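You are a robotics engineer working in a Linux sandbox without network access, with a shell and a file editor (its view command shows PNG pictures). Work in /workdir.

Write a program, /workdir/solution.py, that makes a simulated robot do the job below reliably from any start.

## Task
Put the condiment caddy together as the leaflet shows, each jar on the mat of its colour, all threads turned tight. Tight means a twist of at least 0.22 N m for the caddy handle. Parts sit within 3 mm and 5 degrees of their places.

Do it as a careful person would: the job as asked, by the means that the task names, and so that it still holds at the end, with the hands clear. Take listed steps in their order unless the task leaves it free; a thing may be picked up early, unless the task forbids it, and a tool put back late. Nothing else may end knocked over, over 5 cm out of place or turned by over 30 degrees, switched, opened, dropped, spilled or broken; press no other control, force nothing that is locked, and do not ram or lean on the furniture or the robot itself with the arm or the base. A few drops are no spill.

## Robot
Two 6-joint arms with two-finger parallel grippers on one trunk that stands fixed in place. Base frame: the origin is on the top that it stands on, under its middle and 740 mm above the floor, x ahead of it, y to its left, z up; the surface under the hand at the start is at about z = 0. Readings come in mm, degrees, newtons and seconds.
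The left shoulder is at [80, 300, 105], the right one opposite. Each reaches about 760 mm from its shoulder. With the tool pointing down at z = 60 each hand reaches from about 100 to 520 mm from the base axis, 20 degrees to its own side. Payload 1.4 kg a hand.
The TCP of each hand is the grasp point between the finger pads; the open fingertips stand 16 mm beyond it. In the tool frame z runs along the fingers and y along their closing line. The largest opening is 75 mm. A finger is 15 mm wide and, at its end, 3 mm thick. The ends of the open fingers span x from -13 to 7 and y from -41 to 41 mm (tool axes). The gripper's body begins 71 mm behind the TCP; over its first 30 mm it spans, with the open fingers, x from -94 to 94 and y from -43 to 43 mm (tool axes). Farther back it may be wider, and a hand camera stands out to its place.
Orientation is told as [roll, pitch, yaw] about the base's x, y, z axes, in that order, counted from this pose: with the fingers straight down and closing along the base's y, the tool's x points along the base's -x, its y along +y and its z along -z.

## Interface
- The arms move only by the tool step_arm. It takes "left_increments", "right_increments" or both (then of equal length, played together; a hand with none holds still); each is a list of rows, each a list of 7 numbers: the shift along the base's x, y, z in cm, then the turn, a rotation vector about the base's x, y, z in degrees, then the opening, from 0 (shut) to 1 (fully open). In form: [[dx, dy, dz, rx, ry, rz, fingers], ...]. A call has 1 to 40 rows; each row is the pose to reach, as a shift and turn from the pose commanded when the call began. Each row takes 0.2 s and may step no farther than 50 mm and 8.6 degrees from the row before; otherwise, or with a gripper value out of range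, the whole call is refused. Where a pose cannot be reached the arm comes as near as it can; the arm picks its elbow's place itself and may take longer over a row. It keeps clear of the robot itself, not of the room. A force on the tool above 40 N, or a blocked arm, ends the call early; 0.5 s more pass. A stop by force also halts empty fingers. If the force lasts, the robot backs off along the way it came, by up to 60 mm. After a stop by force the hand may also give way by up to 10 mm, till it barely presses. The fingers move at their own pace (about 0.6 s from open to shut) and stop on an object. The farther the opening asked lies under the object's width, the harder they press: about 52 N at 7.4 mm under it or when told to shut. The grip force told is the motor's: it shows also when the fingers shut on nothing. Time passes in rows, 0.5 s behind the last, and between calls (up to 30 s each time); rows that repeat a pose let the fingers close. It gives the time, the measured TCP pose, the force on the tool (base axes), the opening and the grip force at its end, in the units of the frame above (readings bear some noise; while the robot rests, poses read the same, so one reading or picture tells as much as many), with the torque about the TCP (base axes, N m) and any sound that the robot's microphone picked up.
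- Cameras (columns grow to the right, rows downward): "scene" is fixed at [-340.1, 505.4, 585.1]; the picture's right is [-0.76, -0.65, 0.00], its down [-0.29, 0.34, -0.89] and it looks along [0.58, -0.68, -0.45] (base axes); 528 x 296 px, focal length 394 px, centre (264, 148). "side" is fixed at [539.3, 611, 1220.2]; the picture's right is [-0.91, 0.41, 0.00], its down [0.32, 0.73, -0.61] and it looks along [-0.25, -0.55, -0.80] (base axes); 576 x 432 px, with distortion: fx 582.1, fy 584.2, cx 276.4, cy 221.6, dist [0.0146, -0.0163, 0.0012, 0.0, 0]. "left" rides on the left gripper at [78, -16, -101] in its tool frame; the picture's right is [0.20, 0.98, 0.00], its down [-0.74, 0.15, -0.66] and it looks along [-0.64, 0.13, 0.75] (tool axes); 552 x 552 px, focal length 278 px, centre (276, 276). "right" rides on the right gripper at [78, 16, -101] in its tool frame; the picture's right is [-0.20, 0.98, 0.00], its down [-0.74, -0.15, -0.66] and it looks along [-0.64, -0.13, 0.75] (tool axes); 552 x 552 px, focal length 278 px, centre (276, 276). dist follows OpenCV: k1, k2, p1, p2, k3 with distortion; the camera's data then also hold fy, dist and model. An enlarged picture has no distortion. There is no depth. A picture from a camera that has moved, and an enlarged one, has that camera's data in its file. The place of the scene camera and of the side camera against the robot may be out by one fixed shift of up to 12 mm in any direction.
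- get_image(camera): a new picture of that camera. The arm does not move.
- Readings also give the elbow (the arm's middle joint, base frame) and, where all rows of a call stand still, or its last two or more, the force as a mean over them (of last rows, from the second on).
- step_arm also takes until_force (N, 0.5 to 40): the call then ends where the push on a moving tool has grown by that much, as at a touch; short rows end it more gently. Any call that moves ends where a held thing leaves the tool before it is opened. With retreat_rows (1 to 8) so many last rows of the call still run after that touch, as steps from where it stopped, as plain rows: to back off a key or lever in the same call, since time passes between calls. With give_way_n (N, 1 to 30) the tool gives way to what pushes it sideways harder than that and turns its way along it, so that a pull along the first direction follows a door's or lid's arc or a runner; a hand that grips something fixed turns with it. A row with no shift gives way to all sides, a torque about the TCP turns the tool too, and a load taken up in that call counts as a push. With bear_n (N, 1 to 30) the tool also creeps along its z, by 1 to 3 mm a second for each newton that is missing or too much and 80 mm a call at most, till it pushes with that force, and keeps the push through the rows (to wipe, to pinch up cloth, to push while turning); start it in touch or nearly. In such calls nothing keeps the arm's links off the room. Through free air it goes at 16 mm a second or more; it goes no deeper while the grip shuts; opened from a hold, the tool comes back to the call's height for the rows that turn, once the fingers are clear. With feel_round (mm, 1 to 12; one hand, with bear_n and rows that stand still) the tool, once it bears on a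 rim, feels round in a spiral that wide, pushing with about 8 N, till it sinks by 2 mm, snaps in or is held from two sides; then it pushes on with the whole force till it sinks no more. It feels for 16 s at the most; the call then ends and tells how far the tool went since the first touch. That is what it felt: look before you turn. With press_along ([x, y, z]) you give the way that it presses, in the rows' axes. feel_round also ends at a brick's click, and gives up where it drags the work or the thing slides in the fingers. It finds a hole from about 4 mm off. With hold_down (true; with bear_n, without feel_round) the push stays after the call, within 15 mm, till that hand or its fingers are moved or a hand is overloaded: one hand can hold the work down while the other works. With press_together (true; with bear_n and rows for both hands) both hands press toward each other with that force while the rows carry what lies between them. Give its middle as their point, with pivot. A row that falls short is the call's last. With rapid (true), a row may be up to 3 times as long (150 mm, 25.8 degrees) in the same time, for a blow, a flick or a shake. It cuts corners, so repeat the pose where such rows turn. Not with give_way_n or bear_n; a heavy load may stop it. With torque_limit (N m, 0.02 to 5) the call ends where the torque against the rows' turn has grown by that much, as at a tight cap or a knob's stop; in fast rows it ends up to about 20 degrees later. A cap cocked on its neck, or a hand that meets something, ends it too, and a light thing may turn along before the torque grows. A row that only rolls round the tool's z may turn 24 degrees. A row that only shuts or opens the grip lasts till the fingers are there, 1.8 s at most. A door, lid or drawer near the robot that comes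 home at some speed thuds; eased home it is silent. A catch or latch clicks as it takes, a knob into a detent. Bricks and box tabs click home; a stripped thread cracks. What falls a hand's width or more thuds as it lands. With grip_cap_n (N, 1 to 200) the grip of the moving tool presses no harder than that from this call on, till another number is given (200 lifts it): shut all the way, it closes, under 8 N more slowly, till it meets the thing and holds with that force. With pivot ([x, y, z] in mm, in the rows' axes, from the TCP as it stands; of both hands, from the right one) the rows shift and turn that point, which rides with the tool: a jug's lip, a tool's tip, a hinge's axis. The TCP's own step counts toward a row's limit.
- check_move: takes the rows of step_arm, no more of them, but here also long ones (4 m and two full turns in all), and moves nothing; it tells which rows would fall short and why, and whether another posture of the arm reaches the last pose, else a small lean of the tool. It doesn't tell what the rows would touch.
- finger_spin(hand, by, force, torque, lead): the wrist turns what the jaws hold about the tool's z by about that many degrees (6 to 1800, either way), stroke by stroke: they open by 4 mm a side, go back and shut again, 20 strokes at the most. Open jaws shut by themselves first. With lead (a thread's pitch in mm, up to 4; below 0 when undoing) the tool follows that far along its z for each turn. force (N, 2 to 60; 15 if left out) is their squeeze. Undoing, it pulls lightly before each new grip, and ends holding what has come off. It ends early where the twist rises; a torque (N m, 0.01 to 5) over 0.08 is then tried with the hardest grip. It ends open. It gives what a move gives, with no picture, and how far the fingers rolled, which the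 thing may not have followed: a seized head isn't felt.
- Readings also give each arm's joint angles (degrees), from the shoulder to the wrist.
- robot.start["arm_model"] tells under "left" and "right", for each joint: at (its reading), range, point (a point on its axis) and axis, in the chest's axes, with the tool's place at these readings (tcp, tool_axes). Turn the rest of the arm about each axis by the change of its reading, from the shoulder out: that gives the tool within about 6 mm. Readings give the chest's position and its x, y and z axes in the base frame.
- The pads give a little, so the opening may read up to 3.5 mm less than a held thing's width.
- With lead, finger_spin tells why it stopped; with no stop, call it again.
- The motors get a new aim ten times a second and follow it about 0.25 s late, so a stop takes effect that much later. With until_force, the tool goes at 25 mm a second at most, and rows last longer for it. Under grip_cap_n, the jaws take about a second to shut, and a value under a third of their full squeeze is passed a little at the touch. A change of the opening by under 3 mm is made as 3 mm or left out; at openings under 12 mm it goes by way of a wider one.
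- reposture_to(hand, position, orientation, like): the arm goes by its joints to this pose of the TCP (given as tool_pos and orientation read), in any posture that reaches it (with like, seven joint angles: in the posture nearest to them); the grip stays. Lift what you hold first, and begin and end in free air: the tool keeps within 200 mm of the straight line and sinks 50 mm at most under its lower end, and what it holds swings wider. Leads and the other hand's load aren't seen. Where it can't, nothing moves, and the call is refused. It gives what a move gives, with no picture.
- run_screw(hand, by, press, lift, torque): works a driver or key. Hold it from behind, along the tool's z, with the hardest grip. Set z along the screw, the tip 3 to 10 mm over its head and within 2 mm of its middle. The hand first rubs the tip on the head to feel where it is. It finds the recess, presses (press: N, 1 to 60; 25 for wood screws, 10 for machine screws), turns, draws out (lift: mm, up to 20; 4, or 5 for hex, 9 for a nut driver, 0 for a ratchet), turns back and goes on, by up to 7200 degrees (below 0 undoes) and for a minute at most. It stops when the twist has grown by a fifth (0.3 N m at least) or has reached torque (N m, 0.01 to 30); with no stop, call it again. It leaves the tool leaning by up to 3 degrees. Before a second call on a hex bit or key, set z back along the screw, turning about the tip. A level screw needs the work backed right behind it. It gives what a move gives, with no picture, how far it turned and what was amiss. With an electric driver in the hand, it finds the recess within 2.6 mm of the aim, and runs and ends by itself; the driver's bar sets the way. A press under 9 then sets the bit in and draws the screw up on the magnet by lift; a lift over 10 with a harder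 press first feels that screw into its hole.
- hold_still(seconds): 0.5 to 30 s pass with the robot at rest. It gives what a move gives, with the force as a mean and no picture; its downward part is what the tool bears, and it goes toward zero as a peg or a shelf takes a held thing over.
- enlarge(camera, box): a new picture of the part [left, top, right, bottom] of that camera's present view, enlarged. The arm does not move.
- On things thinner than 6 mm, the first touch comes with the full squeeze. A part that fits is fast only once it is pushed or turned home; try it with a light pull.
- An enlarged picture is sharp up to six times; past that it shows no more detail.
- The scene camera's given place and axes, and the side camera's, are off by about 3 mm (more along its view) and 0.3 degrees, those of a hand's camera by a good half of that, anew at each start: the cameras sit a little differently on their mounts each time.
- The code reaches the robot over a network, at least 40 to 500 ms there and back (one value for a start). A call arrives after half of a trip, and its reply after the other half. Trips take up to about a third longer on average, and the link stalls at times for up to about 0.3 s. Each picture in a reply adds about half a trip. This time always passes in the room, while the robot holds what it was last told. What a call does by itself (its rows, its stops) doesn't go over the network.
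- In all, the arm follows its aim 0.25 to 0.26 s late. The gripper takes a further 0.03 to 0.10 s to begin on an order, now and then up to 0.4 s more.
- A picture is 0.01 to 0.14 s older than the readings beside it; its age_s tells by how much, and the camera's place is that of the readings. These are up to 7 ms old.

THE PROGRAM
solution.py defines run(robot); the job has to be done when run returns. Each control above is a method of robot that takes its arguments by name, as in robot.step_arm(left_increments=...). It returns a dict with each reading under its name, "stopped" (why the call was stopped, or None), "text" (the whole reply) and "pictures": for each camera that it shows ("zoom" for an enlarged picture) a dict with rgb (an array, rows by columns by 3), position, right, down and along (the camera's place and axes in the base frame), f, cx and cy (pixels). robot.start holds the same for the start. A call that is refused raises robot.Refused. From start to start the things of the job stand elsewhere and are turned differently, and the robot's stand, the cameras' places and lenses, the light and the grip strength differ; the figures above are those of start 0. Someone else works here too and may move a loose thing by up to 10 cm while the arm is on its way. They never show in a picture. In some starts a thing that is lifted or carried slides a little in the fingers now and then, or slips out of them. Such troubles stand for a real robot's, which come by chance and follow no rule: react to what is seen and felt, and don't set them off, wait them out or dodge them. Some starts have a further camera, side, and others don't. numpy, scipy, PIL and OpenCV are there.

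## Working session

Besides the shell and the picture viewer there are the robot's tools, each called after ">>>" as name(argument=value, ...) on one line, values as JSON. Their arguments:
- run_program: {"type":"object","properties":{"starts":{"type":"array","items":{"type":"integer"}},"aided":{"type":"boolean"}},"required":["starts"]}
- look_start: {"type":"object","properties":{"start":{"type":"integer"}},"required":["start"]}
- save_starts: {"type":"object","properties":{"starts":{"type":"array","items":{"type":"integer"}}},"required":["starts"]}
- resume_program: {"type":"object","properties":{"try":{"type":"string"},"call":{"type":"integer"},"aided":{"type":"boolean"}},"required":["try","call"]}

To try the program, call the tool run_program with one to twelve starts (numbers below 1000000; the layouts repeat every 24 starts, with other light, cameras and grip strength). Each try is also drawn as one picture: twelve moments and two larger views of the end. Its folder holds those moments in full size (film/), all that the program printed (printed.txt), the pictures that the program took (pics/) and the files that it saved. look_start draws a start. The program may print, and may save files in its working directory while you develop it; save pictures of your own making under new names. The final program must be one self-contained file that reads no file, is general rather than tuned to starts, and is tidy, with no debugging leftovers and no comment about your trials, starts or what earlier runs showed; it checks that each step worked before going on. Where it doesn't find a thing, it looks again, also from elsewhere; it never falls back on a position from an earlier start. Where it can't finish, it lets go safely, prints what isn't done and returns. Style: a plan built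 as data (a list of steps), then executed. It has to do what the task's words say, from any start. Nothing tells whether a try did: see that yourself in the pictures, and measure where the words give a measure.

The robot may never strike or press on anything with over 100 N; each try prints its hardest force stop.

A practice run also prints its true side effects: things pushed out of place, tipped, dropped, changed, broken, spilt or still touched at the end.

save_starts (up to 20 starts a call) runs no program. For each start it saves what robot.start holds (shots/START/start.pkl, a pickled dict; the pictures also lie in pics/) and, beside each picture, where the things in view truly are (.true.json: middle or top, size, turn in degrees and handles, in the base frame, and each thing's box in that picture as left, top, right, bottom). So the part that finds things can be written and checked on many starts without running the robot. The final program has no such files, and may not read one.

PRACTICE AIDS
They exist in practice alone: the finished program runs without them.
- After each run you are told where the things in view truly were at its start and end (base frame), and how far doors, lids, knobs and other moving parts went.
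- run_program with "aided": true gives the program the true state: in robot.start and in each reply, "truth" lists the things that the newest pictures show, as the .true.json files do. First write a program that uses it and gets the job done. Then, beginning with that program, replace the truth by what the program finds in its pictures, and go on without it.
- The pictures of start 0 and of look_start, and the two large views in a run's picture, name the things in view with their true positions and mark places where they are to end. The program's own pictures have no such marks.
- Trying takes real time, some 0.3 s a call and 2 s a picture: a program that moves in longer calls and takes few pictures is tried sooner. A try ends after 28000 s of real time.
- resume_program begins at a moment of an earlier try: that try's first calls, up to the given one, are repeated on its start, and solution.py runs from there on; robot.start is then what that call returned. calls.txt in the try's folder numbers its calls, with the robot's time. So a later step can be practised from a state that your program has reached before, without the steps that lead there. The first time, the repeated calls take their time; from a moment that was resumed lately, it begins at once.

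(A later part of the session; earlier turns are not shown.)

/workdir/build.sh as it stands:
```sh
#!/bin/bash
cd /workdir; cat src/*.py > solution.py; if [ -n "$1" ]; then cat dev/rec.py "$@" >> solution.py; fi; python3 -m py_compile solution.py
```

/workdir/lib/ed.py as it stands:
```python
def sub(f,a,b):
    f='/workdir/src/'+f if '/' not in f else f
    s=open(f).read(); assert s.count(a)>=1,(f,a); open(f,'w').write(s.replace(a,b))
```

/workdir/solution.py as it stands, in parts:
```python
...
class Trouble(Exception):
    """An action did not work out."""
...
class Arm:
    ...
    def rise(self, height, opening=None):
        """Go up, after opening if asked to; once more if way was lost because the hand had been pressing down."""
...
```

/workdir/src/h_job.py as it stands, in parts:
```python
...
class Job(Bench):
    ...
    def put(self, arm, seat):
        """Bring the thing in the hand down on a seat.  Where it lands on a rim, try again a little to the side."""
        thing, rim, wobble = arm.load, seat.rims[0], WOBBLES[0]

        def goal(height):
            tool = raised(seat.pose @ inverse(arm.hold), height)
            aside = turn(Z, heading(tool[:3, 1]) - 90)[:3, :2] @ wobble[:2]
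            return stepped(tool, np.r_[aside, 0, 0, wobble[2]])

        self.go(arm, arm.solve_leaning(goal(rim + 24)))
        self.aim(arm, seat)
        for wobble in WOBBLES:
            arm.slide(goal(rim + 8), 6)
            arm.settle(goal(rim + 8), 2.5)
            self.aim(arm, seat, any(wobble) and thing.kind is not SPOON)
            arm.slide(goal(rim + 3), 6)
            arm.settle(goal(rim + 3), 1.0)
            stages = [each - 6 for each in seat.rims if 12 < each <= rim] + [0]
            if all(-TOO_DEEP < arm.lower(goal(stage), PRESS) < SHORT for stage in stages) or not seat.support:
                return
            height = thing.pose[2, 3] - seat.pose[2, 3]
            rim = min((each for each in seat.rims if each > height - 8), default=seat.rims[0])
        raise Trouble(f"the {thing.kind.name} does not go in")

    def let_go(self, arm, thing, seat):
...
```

View /workdir/pics/m1.png

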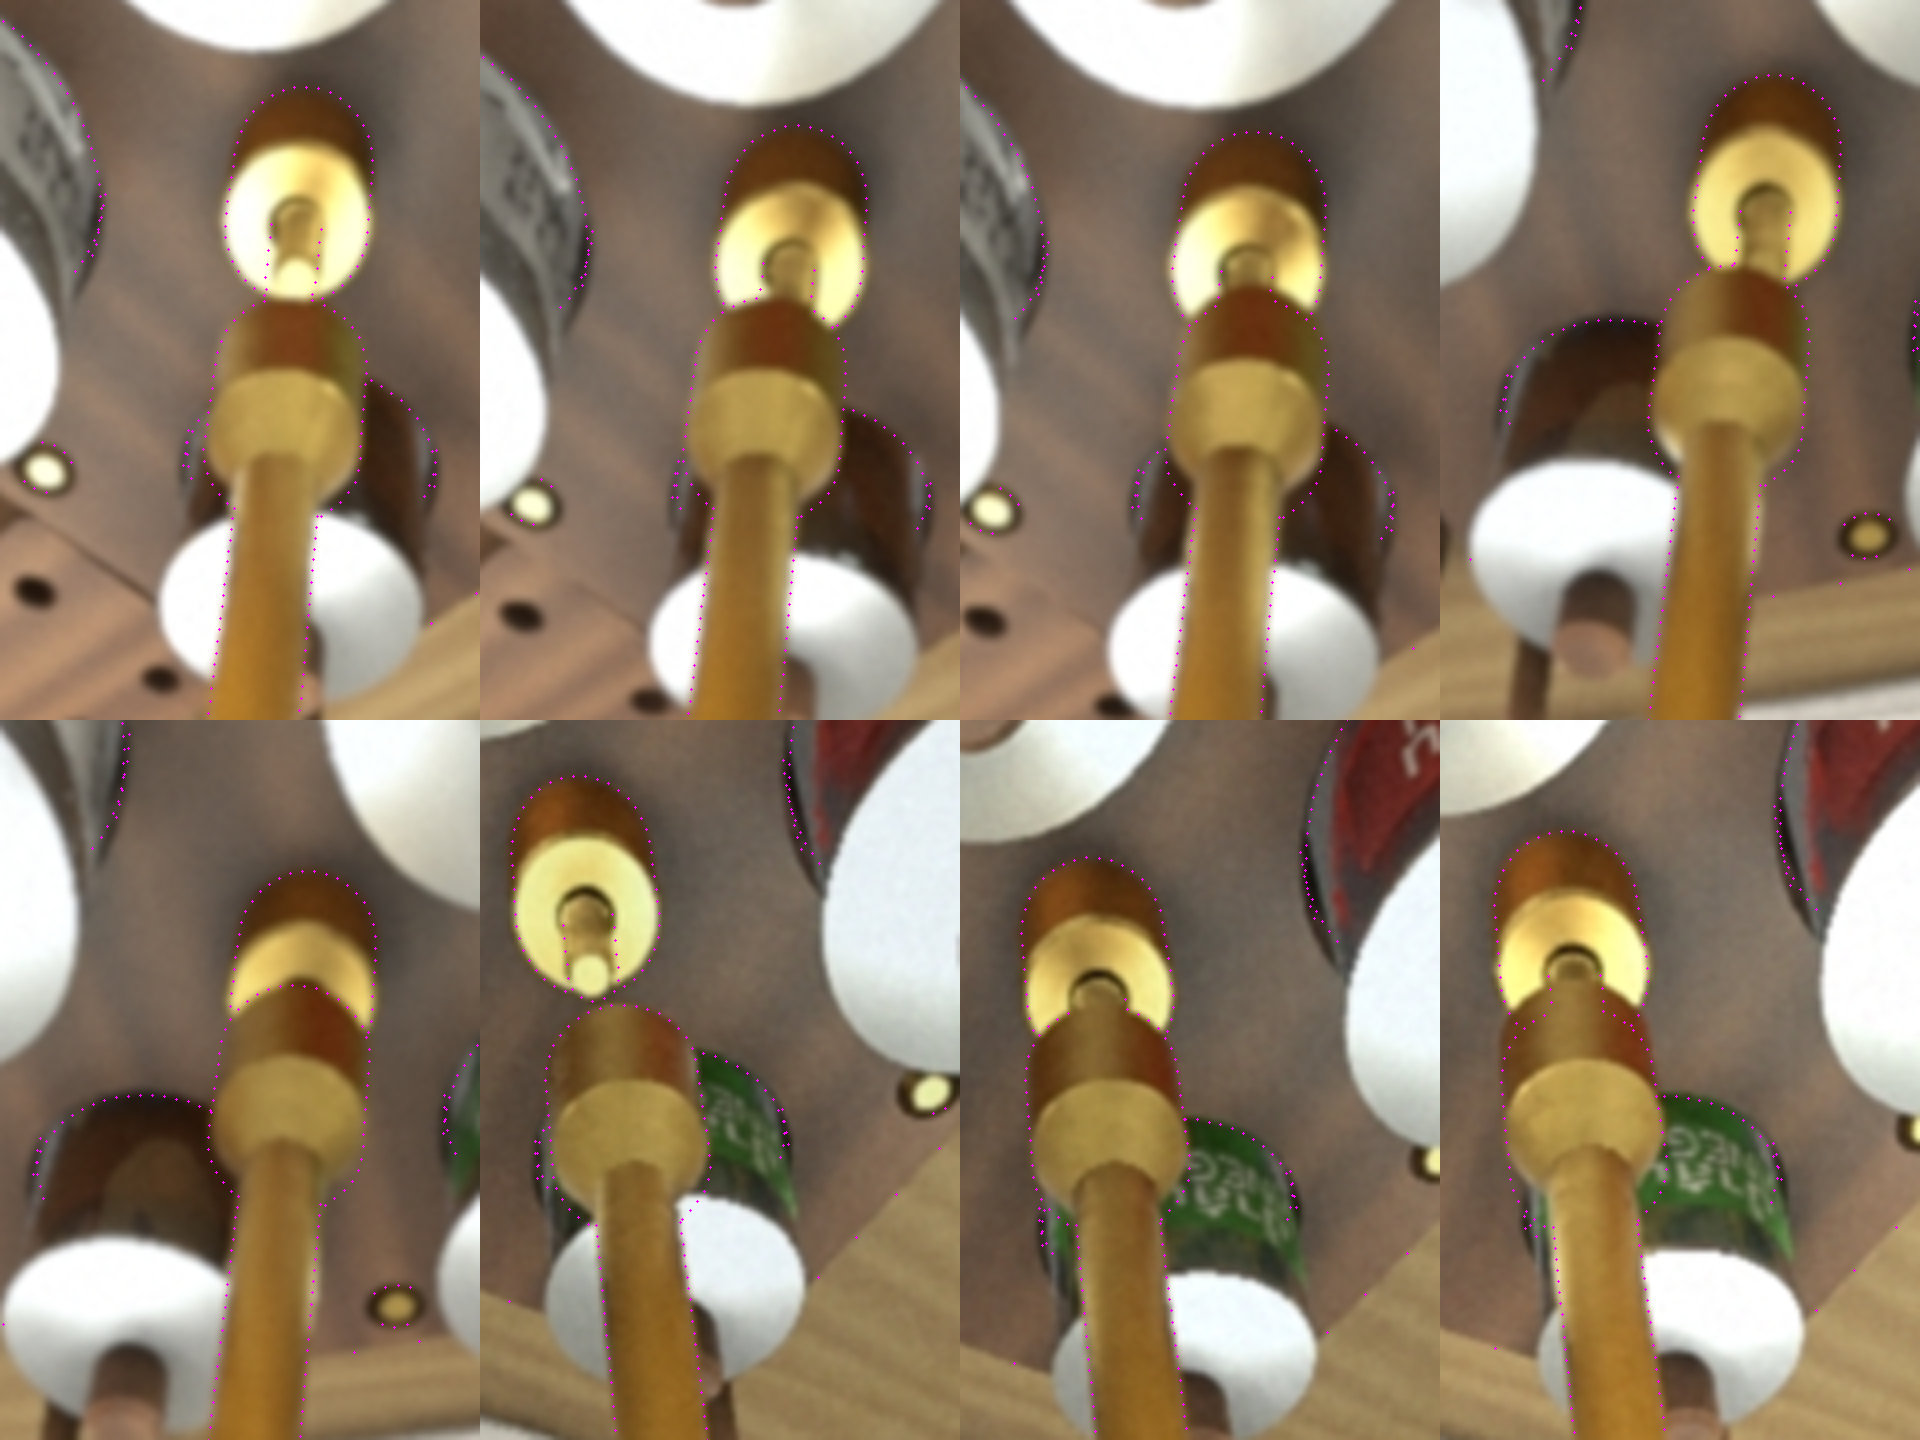

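```bash
cd /workdir && python3 - <<'E'
import sys; sys.path.insert(0,'lib')
from ed import sub
sub('src/h_job.py','''default=seat.rims[0])
        raise Trouble(f"the {thing.kind.name} does not go in")''','''default=seat.rims[0])
        arm.rise(20)
        raise Trouble(f"the {thing.kind.name} does not go in")''')
E
./build.sh && diff solution.py bak/solution14.py; cp -r src bak/src15; cp solution.py bak/solution15.py
```

```text
1907d1906
<         arm.rise(20)
```

>>> run_program(starts=[408,410,411,412,413,415,416,417])

```text
start 408: the program ran to its end; ended at 930 s after 465 calls; force stops 0; side effects: none; picture: runs/040_start408/film.png
truly, at the start (base frame, mm): caddy base middle [318.0, -266.0, 42.0], turned 1.0 degrees; ring plate middle [491.0, 63.0, 12.0], turned -71.0 degrees; brass pillar middle [187.0, -257.0, 22.0], turned -134.0 degrees; condiment spoon middle [404.0, -420.0, 69.0], turned -90.0 degrees; chilli flake jar middle [110.0, -533.0, 35.0], turned 102.0 degrees; jar lid middle [369.0, -741.0, 15.0], turned 48.0 degrees; brass pillar middle [241.0, -418.0, 22.0], turned 95.0 degrees; condiment spoon middle [404.0, -462.0, 69.0], turned -90.0 degrees; sugar jar middle [168.0, 82.0, 35.0], turned -160.0 degrees; jar lid middle [207.0, 249.0, 15.0], turned 147.0 degrees; brass pillar middle [313.0, -404.0, 22.0], turned -60.0 degrees; condiment spoon middle [404.0, -504.0, 69.0], turned -90.0 degrees; fish sauce jar middle [257.0, -71.0, 35.0], turned -120.0 degrees; jar lid middle [269.0, 87.0, 15.0], turned -106.0 degrees; brass pillar middle [381.0, -667.0, 22.0], turned 85.0 degrees; condiment spoon middle [404.0, -546.0, 69.0], turned -90.0 degrees
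truly, at the end (base frame, mm): caddy base middle [318.0, -266.0, 42.0], turned 1.0 degrees; ring plate middle [318.0, -266.0, 59.0], turned -89.0 degrees; brass pillar middle [320.0, -349.0, 35.0], turned -134.0 degrees; condiment spoon middle [399.0, -183.0, 72.0], turned 1.0 degrees; chilli flake jar middle [273.0, -311.0, 57.0], turned 177.0 degrees; jar lid middle [360.0, -222.0, 100.0], turned 123.0 degrees; brass pillar middle [400.0, -264.0, 35.0], turned 126.0 degrees; condiment spoon middle [401.0, -346.0, 72.0], turned 2.0 degrees; sugar jar middle [361.0, -309.0, 57.0], turned 126.0 degrees; jar lid middle [273.0, -311.0, 100.0], turned 73.0 degrees; brass pillar middle [236.0, -268.0, 35.0], turned -59.0 degrees; condiment spoon middle [235.0, -186.0, 72.0], turned 1.0 degrees; fish sauce jar middle [360.0, -222.0, 57.0], turned -149.0 degrees; jar lid middle [272.0, -223.0, 100.0], turned -150.0 degrees; brass pillar middle [315.0, -185.0, 35.0], turned 175.0 degrees; condiment spoon middle [237.0, -350.0, 72.0], turned 1.0 degrees
The caddy is put together.

start 410: the program ran to its end; ended at 3 s after 8 calls; force stops 0; side effects: none; picture: runs/040_start410/film.png
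truly, at the start (base frame, mm): caddy base middle [315.0, 155.0, 42.0], turned -90.0 degrees; ring plate middle [509.0, 486.0, 12.0], turned 37.0 degrees; brass pillar middle [344.0, 289.0, 22.0], turned 118.0 degrees; condiment spoon middle [404.0, -20.0, 69.0], turned -90.0 degrees; chilli flake jar middle [185.0, -89.0, 35.0], turned -80.0 degrees; jar lid middle [347.0, -273.0, 15.0], turned 167.0 degrees; brass pillar middle [453.0, -179.0, 22.0], turned -156.0 degrees; condiment spoon middle [404.0, -62.0, 69.0], turned -90.0 degrees; sugar jar middle [262.0, 3.0, 35.0], turned 174.0 degrees; jar lid middle [305.0, 423.0, 15.0], turned -25.0 degrees; brass pillar middle [451.0, 34.0, 22.0], turned -146.0 degrees; condiment spoon middle [404.0, -104.0, 69.0], turned -90.0 degrees; fish sauce jar middle [210.0, 396.0, 35.0], turned 131.0 degrees; jar lid middle [140.0, 575.0, 15.0], turned -133.0 degrees; brass pillar middle [226.0, -331.0, 22.0], turned -169.0 degrees; condiment spoon middle [404.0, -146.0, 69.0], turned -90.0 degrees
truly, at the end (base frame, mm): caddy base middle [315.0, 155.0, 42.0], turned -90.0 degrees; ring plate middle [509.0, 486.0, 12.0], turned 37.0 degrees; brass pillar middle [344.0, 289.0, 22.0], turned 118.0 degrees; condiment spoon middle [404.0, -20.0, 69.0], turned -90.0 degrees; chilli flake jar middle [185.0, -89.0, 35.0], turned -80.0 degrees; jar lid middle [347.0, -273.0, 15.0], turned 167.0 degrees; brass pillar middle [453.0, -179.0, 22.0], turned -156.0 degrees; condiment spoon middle [404.0, -62.0, 69.0], turned -90.0 degrees; sugar jar middle [262.0, 3.0, 35.0], turned 174.0 degrees; jar lid middle [305.0, 423.0, 15.0], turned -25.0 degrees; brass pillar middle [451.0, 34.0, 22.0], turned -146.0 degrees; condiment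 spoon middle [404.0, -104.0, 69.0], turned -90.0 degrees; fish sauce jar middle [210.0, 396.0, 35.0], turned 131.0 degrees; jar lid middle [140.0, 575.0, 15.0], turned -133.0 degrees; brass pillar middle [226.0, -331.0, 22.0], turned -169.0 degrees; condiment spoon middle [404.0, -146.0, 69.0], turned -90.0 degrees
Giving up: the left arm refused a move: 1.0013333333333332 is not a number from 0 to 1.  Not done: pillar 1, pillar 2, pillar 3, pillar 4, ring plate, green jar, brown jar, red jar, white jar, lid on the green jar, lid on the brown jar, lid on the red jar, lid on the white jar, spoon 1, spoon 2, spoon 3, spoon 4, handle

start 411: the program ran to its end; ended at 1421 s after 611 calls; force stops 0; side effects: none; picture: runs/040_start411/film.png
truly, at the start (base frame, mm): caddy base middle [221.0, 4.0, 42.0], turned 79.0 degrees; ring plate middle [483.0, 298.0, 12.0], turned -124.0 degrees; brass pillar middle [366.0, -30.0, 22.0], turned -130.0 degrees; condiment spoon middle [404.0, -220.0, 69.0], turned -90.0 degrees; chilli flake jar middle [431.0, -85.0, 35.0], turned -60.0 degrees; jar lid middle [393.0, -494.0, 15.0], turned 39.0 degrees; brass pillar middle [462.0, -11.0, 22.0], turned -177.0 degrees; condiment spoon middle [404.0, -262.0, 69.0], turned -90.0 degrees; sugar jar middle [294.0, 313.0, 35.0], turned -125.0 degrees; jar lid middle [393.0, 80.0, 15.0], turned 106.0 degrees; brass pillar middle [448.0, -398.0, 22.0], turned 173.0 degrees; condiment spoon middle [404.0, -304.0, 69.0], turned -90.0 degrees; fish sauce jar middle [179.0, 227.0, 35.0], turned -143.0 degrees; jar lid middle [235.0, 405.0, 15.0], turned -52.0 degrees; brass pillar middle [306.0, -451.0, 22.0], turned 180.0 degrees; condiment spoon middle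 [404.0, -346.0, 69.0], turned -90.0 degrees
truly, at the end (base frame, mm): caddy base middle [221.0, 4.0, 42.0], turned 79.0 degrees; ring plate middle [220.0, 4.0, 59.0], turned 170.0 degrees; brass pillar middle [235.0, 85.0, 35.0], turned -96.0 degrees; condiment spoon middle [154.0, 99.0, 72.0], turned 80.0 degrees; chilli flake jar middle [255.0, -47.0, 57.0], turned -40.0 degrees; jar lid middle [254.0, -47.0, 100.0], turned 117.0 degrees; brass pillar middle [206.0, -77.0, 35.0], turned 158.0 degrees; condiment spoon middle [125.0, -62.0, 72.0], turned 79.0 degrees; sugar jar middle [271.0, 41.0, 57.0], turned 165.0 degrees; jar lid middle [183.0, 56.0, 100.0], turned 62.0 degrees; brass pillar middle [302.0, -12.0, 35.0], turned -138.0 degrees; condiment spoon middle [317.0, 70.0, 72.0], turned 79.0 degrees; fish sauce jar middle [184.0, 55.0, 57.0], turned 144.0 degrees; jar lid middle [169.0, -31.0, 100.0], turned -153.0 degrees; brass pillar middle [140.0, 20.0, 35.0], turned -70.0 degrees; condiment spoon middle [286.0, -91.0, 72.0], turned 80.0 degrees
handle: the handle's thread does not catch; looking again
The caddy is put together.

start 412: the program ran to its end; ended at 1572 s after 693 calls; force stops 0; side effects: none; picture: runs/040_start412/film.png
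truly, at the start (base frame, mm): caddy base middle [339.0, -117.0, 42.0], turned -84.0 degrees; ring plate middle [461.0, 188.0, 12.0], turned 18.0 degrees; brass pillar middle [488.0, -460.0, 22.0], turned -119.0 degrees; condiment spoon middle [407.0, -324.0, 69.0], turned -93.0 degrees; chilli flake jar middle [232.0, -304.0, 35.0], turned 38.0 degrees; jar lid middle [294.0, -577.0, 15.0], turned 65.0 degrees; brass pillar middle [364.0, -583.0, 22.0], turned 37.0 degrees; condiment spoon middle [405.0, -366.0, 69.0], turned -93.0 degrees; sugar jar middle [230.0, 78.0, 35.0], turned -177.0 degrees; jar lid middle [167.0, 179.0, 15.0], turned 143.0 degrees; brass pillar middle [464.0, -514.0, 22.0], turned 154.0 degrees; condiment spoon middle [402.0, -408.0, 69.0], turned -93.0 degrees; fish sauce jar middle [238.0, 402.0, 35.0], turned -160.0 degrees; jar lid middle [292.0, 265.0, 15.0], turned -5.0 degrees; brass pillar middle [186.0, -217.0, 22.0], turned 90.0 degrees; condiment spoon middle [400.0, -450.0, 69.0], turned -93.0 degrees
truly, at the end (base frame, mm): caddy base middle [339.0, -117.0, 42.0], turned -84.0 degrees; ring plate middle [338.0, -117.0, 59.0], turned 6.0 degrees; brass pillar middle [257.0, -126.0, 35.0], turned -7.0 degrees; condiment spoon middle [412.0, -27.0, 72.0], turned -83.0 degrees; chilli flake jar middle [290.0, -78.0, 57.0], turned -180.0 degrees; jar lid middle [386.0, -157.0, 100.0], turned 131.0 degrees; brass pillar middle [330.0, -36.0, 35.0], turned -64.0 degrees; condiment spoon middle [266.0, -208.0, 72.0], turned -84.0 degrees; sugar jar middle [300.0, -166.0, 57.0], turned 159.0 degrees; jar lid middle [299.0, -167.0, 100.0], turned 105.0 degrees; brass pillar middle [420.0, -109.0, 35.0], turned -111.0 degrees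; condiment spoon middle [248.0, -44.0, 72.0], turned -84.0 degrees; fish sauce jar middle [386.0, -157.0, 57.0], turned 41.0 degrees; jar lid middle [290.0, -78.0, 100.0], turned -44.0 degrees; brass pillar middle [346.0, -198.0, 35.0], turned 81.0 degrees; condiment spoon middle [429.0, -191.0, 72.0], turned -83.0 degrees
pillar 1: the right arm was stopped: stopped in row 6 (right hand): the held thing left the tool; the commanded pose is now the measured one; looking again
green jar: the right arm was stopped: stopped in row 5 (right hand): the held thing left the tool; the commanded pose is now the measured one; looking again
green jar: the green jar is off its seat; looking again
red jar: the right arm was stopped: stopped in row 5 (right hand): the held thing left the tool; the commanded pose is now the measured one; looking again
The caddy is put together.

start 413: the program ran to its end; ended at 1677 s after 623 calls; force stops 0; side effects: none; picture: runs/040_start413/film.png
truly, at the start (base frame, mm): caddy base middle [301.0, -276.0, 42.0], turned -87.0 degrees; ring plate middle [449.0, 111.0, 12.0], turned 82.0 degrees; brass pillar middle [469.0, -688.0, 22.0], turned -81.0 degrees; condiment spoon middle [406.0, -437.0, 69.0], turned -71.0 degrees; chilli flake jar middle [203.0, -761.0, 35.0], turned -120.0 degrees; jar lid middle [369.0, -740.0, 15.0], turned -53.0 degrees; brass pillar middle [337.0, -476.0, 22.0], turned -153.0 degrees; condiment spoon middle [420.0, -477.0, 69.0], turned -71.0 degrees; sugar jar middle [355.0, -100.0, 35.0], turned -34.0 degrees; jar lid middle [134.0, 218.0, 15.0], turned -81.0 degrees; brass pillar middle [306.0, -550.0, 22.0], turned -126.0 degrees; condiment spoon middle [434.0, -516.0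, 69.0], turned -71.0 degrees; fish sauce jar middle [114.0, 38.0, 35.0], turned -103.0 degrees; jar lid middle [228.0, 7.0, 15.0], turned 15.0 degrees; brass pillar middle [178.0, -620.0, 22.0], turned -116.0 degrees; condiment spoon middle [448.0, -556.0, 69.0], turned -71.0 degrees
truly, at the end (base frame, mm): caddy base middle [301.0, -276.0, 42.0], turned -87.0 degrees; ring plate middle [302.0, -276.0, 59.0], turned 3.0 degrees; brass pillar middle [220.0, -280.0, 35.0], turned -63.0 degrees; condiment spoon middle [388.0, -353.0, 72.0], turned -86.0 degrees; chilli flake jar middle [255.0, -234.0, 57.0], turned -14.0 degrees; jar lid middle [255.0, -234.0, 100.0], turned 27.0 degrees; brass pillar middle [298.0, -195.0, 35.0], turned -150.0 degrees; condiment spoon middle [224.0, -362.0, 72.0], turned -86.0 degrees; sugar jar middle [260.0, -321.0, 57.0], turned -76.0 degrees; jar lid middle [260.0, -322.0, 100.0], turned 148.0 degrees; brass pillar middle [306.0, -358.0, 35.0], turned -93.0 degrees; condiment spoon middle [379.0, -189.0, 72.0], turned -85.0 degrees; fish sauce jar middle [347.0, -317.0, 57.0], turned -175.0 degrees; jar lid middle [344.0, -229.0, 100.0], turned -27.0 degrees; condiment spoon middle [216.0, -198.0, 72.0], turned -85.0 degrees; chilli vinegar jar middle [343.0, -229.0, 57.0], turned 18.0 degrees
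green jar: the right arm was stopped: stopped in row 7 (right hand): the held thing left the tool; the commanded pose is now the measured one; looking again
red jar: the right arm was stopped: stopped in row 6 (right hand): the held thing left the tool; the commanded pose is now the measured one; looking again
The caddy is put together.

start 415: the program ran to its end; ended at 1323 s after 600 calls; force stops 0; side effects: none; picture: runs/040_start415/film.png
truly, at the start (base frame, mm): caddy base middle [294.0, -223.0, 42.0], turned -85.0 degrees; ring plate middle [503.0, 41.0, 12.0], turned 83.0 degrees; brass pillar middle [419.0, -674.0, 22.0], turned 94.0 degrees; condiment spoon middle [404.0, -420.0, 69.0], turned -90.0 degrees; chilli flake jar middle [184.0, -624.0, 35.0], turned -105.0 degrees; jar lid middle [489.0, -594.0, 15.0], turned 62.0 degrees; brass pillar middle [193.0, -411.0, 22.0], turned 161.0 degrees; condiment spoon middle [404.0, -462.0, 69.0], turned -90.0 degrees; sugar jar middle [455.0, -199.0, 35.0], turned 58.0 degrees; jar lid middle [346.0, 178.0, 15.0], turned 170.0 degrees; brass pillar middle [451.0, -495.0, 22.0], turned 167.0 degrees; condiment spoon middle [404.0, -504.0, 69.0], turned -90.0 degrees; fish sauce jar middle [338.0, 8.0, 35.0], turned -16.0 degrees; jar lid middle [112.0, -95.0, 15.0], turned -75.0 degrees; brass pillar middle [264.0, -663.0, 22.0], turned -86.0 degrees; condiment spoon middle [404.0, -546.0, 69.0], turned -90.0 degrees
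truly, at the end (base frame, mm): caddy base middle [294.0, -223.0, 42.0], turned -85.0 degrees; ring plate middle [294.0, -224.0, 59.0], turned 95.0 degrees; brass pillar middle [285.0, -142.0, 35.0], turned 176.0 degrees; condiment spoon middle [383.0, -297.0, 72.0], turned -85.0 degrees; chilli flake jar middle [246.0, -185.0, 57.0], turned 4.0 degrees; jar lid middle [254.0, -271.0, 100.0], turned 143.0 degrees; brass pillar middle [302.0, -304.0, 35.0], turned -164.0 degrees; condiment spoon middle [219.0, -313.0, 72.0], turned -84.0 degrees; sugar jar middle [254.0, -272.0, 57.0], turned 59.0 degrees; jar lid middle [245.0, -184.0, 100.0], turned 145.0 degrees; brass pillar middle [212.0, -231.0, 35.0], turned 169.0 degrees; condiment spoon middle [368.0, -134.0, 72.0], turned -84.0 degrees; fish sauce jar middle [341.0, -264.0, 57.0], turned -56.0 degrees; jar lid middle [333.0, -177.0, 100.0], turned -130.0 degrees; brass pillar middle [375.0, -215.0, 35.0], turned -8.0 degrees; condiment spoon middle [205.0, -149.0, 72.0], turned -85.0 degrees
pillar 1: the pillar has slid out of its grip; looking again
green jar: the green jar is not where it should be; looking again
handle: the handle is not where it should be; looking again
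The caddy is put together.

start 416: the program ran to its end; ended at 1281 s after 583 calls; force stops 0; side effects: none; picture: runs/040_start416/film.png
truly, at the start (base frame, mm): caddy base middle [315.0, -115.0, 42.0], turned -2.0 degrees; ring plate middle [315.0, 133.0, 12.0], turned 73.0 degrees; brass pillar middle [488.0, -251.0, 22.0], turned 76.0 degrees; condiment spoon middle [396.0, -265.0, 69.0], turned -87.0 degrees; chilli flake jar middle [234.0, -269.0, 35.0], turned 18.0 degrees; jar lid middle [186.0, -631.0, 15.0], turned 100.0 degrees; brass pillar middle [302.0, -418.0, 9.0], turned 92.0 degrees; condiment spoon middle [399.0, -307.0, 69.0], turned -87.0 degrees; sugar jar middle [106.0, 3.0, 35.0], turned 92.0 degrees; jar lid middle [307.0, 402.0, 15.0], turned -152.0 degrees; brass pillar middle [224.0, -465.0, 22.0], turned 52.0 degrees; condiment spoon middle [401.0, -349.0, 69.0], turned -87.0 degrees; fish sauce jar middle [48.0, 117.0, 35.0], turned -110.0 degrees; jar lid middle [224.0, 327.0, 15.0], turned -16.0 degrees; brass pillar middle [492.0, -495.0, 22.0], turned 151.0 degrees; condiment spoon middle [403.0, -391.0, 69.0], turned -87.0 degrees
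truly, at the end (base frame, mm): caddy base middle [315.0, -115.0, 42.0], turned -2.0 degrees; ring plate middle [314.0, -115.0, 59.0], turned 88.0 degrees; brass pillar middle [312.0, -197.0, 35.0], turned 14.0 degrees; condiment spoon middle [399.0, -36.0, 72.0], turned -1.0 degrees; chilli flake jar middle [267.0, -159.0, 57.0], turned 61.0 degrees; jar lid middle [359.0, -73.0, 100.0], turned -141.0 degrees; brass pillar middle [233.0, -112.0, 35.0], turned -153.0 degrees; condiment spoon middle [394.0, -200.0, 72.0], turned -1.0 degrees; sugar jar middle [357.0, -161.0, 57.0], turned 60.0 degrees; jar lid middle [268.0, -159.0, 100.0], turned 116.0 degrees; brass pillar middle [396.0, -118.0, 35.0], turned 126.0 degrees; condiment spoon middle [235.0, -30.0, 72.0], turned -3.0 degrees; fish sauce jar middle [358.0, -73.0, 57.0], turned -97.0 degrees; jar lid middle [357.0, -160.0, 100.0], turned -153.0 degrees; brass pillar middle [318.0, -34.0, 35.0], turned -165.0 degrees; condiment spoon middle [230.0, -195.0, 72.0], turned -2.0 degrees
ring plate: the ring plate is not where it should be; looking again
ring plate: the right arm was stopped: stopped in row 7 (right hand): the held thing left the tool; the commanded pose is now the measured one; looking again
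The caddy is put together.

start 417: the program ran to its end; ended at 1364 s after 573 calls; force stops 0; side effects: none; picture: runs/040_start417/film.png
truly, at the start (base frame, mm): caddy base middle [234.0, 221.0, 42.0], turned 1.0 degrees; ring plate middle [522.0, 470.0, 12.0], turned 177.0 degrees; brass pillar middle [313.0, -45.0, 22.0], turned -169.0 degrees; condiment spoon middle [404.0, -20.0, 69.0], turned -90.0 degrees; chilli flake jar middle [315.0, 45.0, 35.0], turned 87.0 degrees; jar lid middle [107.0, -163.0, 15.0], turned 177.0 degrees; brass pillar middle [246.0, 62.0, 22.0], turned 166.0 degrees; condiment spoon middle [404.0, -62.0, 69.0], turned -90.0 degrees; sugar jar middle [464.0, 164.0, 35.0], turned 99.0 degrees; jar lid middle [270.0, 531.0, 15.0], turned 176.0 degrees; brass pillar middle [206.0, -201.0, 22.0], turned -23.0 degrees; condiment spoon middle [404.0, -104.0, 69.0], turned -90.0 degrees; fish sauce jar middle [321.0, 419.0, 35.0], turned 70.0 degrees; jar lid middle [84.0, 565.0, 15.0], turned -16.0 degrees; brass pillar middle [467.0, -26.0, 22.0], turned 71.0 degrees; condiment spoon middle [404.0, -146.0, 69.0], turned -90.0 degrees
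truly, at the end (base frame, mm): caddy base middle [295.0, 208.0, 42.0], turned -12.0 degrees; ring plate middle [295.0, 207.0, 59.0], turned 168.0 degrees; brass pillar middle [312.0, 289.0, 35.0], turned -166.0 degrees; condiment spoon middle [392.0, 271.0, 72.0], turned -12.0 degrees; chilli flake jar middle [242.0, 174.0, 57.0], turned 135.0 degrees; jar lid middle [242.0, 173.0, 100.0], turned -104.0 degrees; brass pillar middle [376.0, 191.0, 35.0], turned 154.0 degrees; condiment spoon middle [359.0, 110.0, 72.0], turned -12.0 degrees; sugar jar middle [327.0, 155.0, 57.0], turned 162.0 degrees; jar lid middle [260.0, 259.0, 100.0], turned 118.0 degrees; brass pillar middle [215.0, 225.0, 35.0], turned 117.0 degrees; condiment spoon middle [197.0, 144.0, 72.0], turned -15.0 degrees; fish sauce jar middle [346.0, 241.0, 57.0], turned 28.0 degrees; jar lid middle [346.0, 240.0, 100.0], turned -118.0 degrees; brass pillar middle [278.0, 127.0, 35.0], turned 137.0 degrees; condiment spoon middle [231.0, 305.0, 72.0], turned -111.0 degrees
pillar 1: the base is not where it should be; looking again
The caddy is put together.
```

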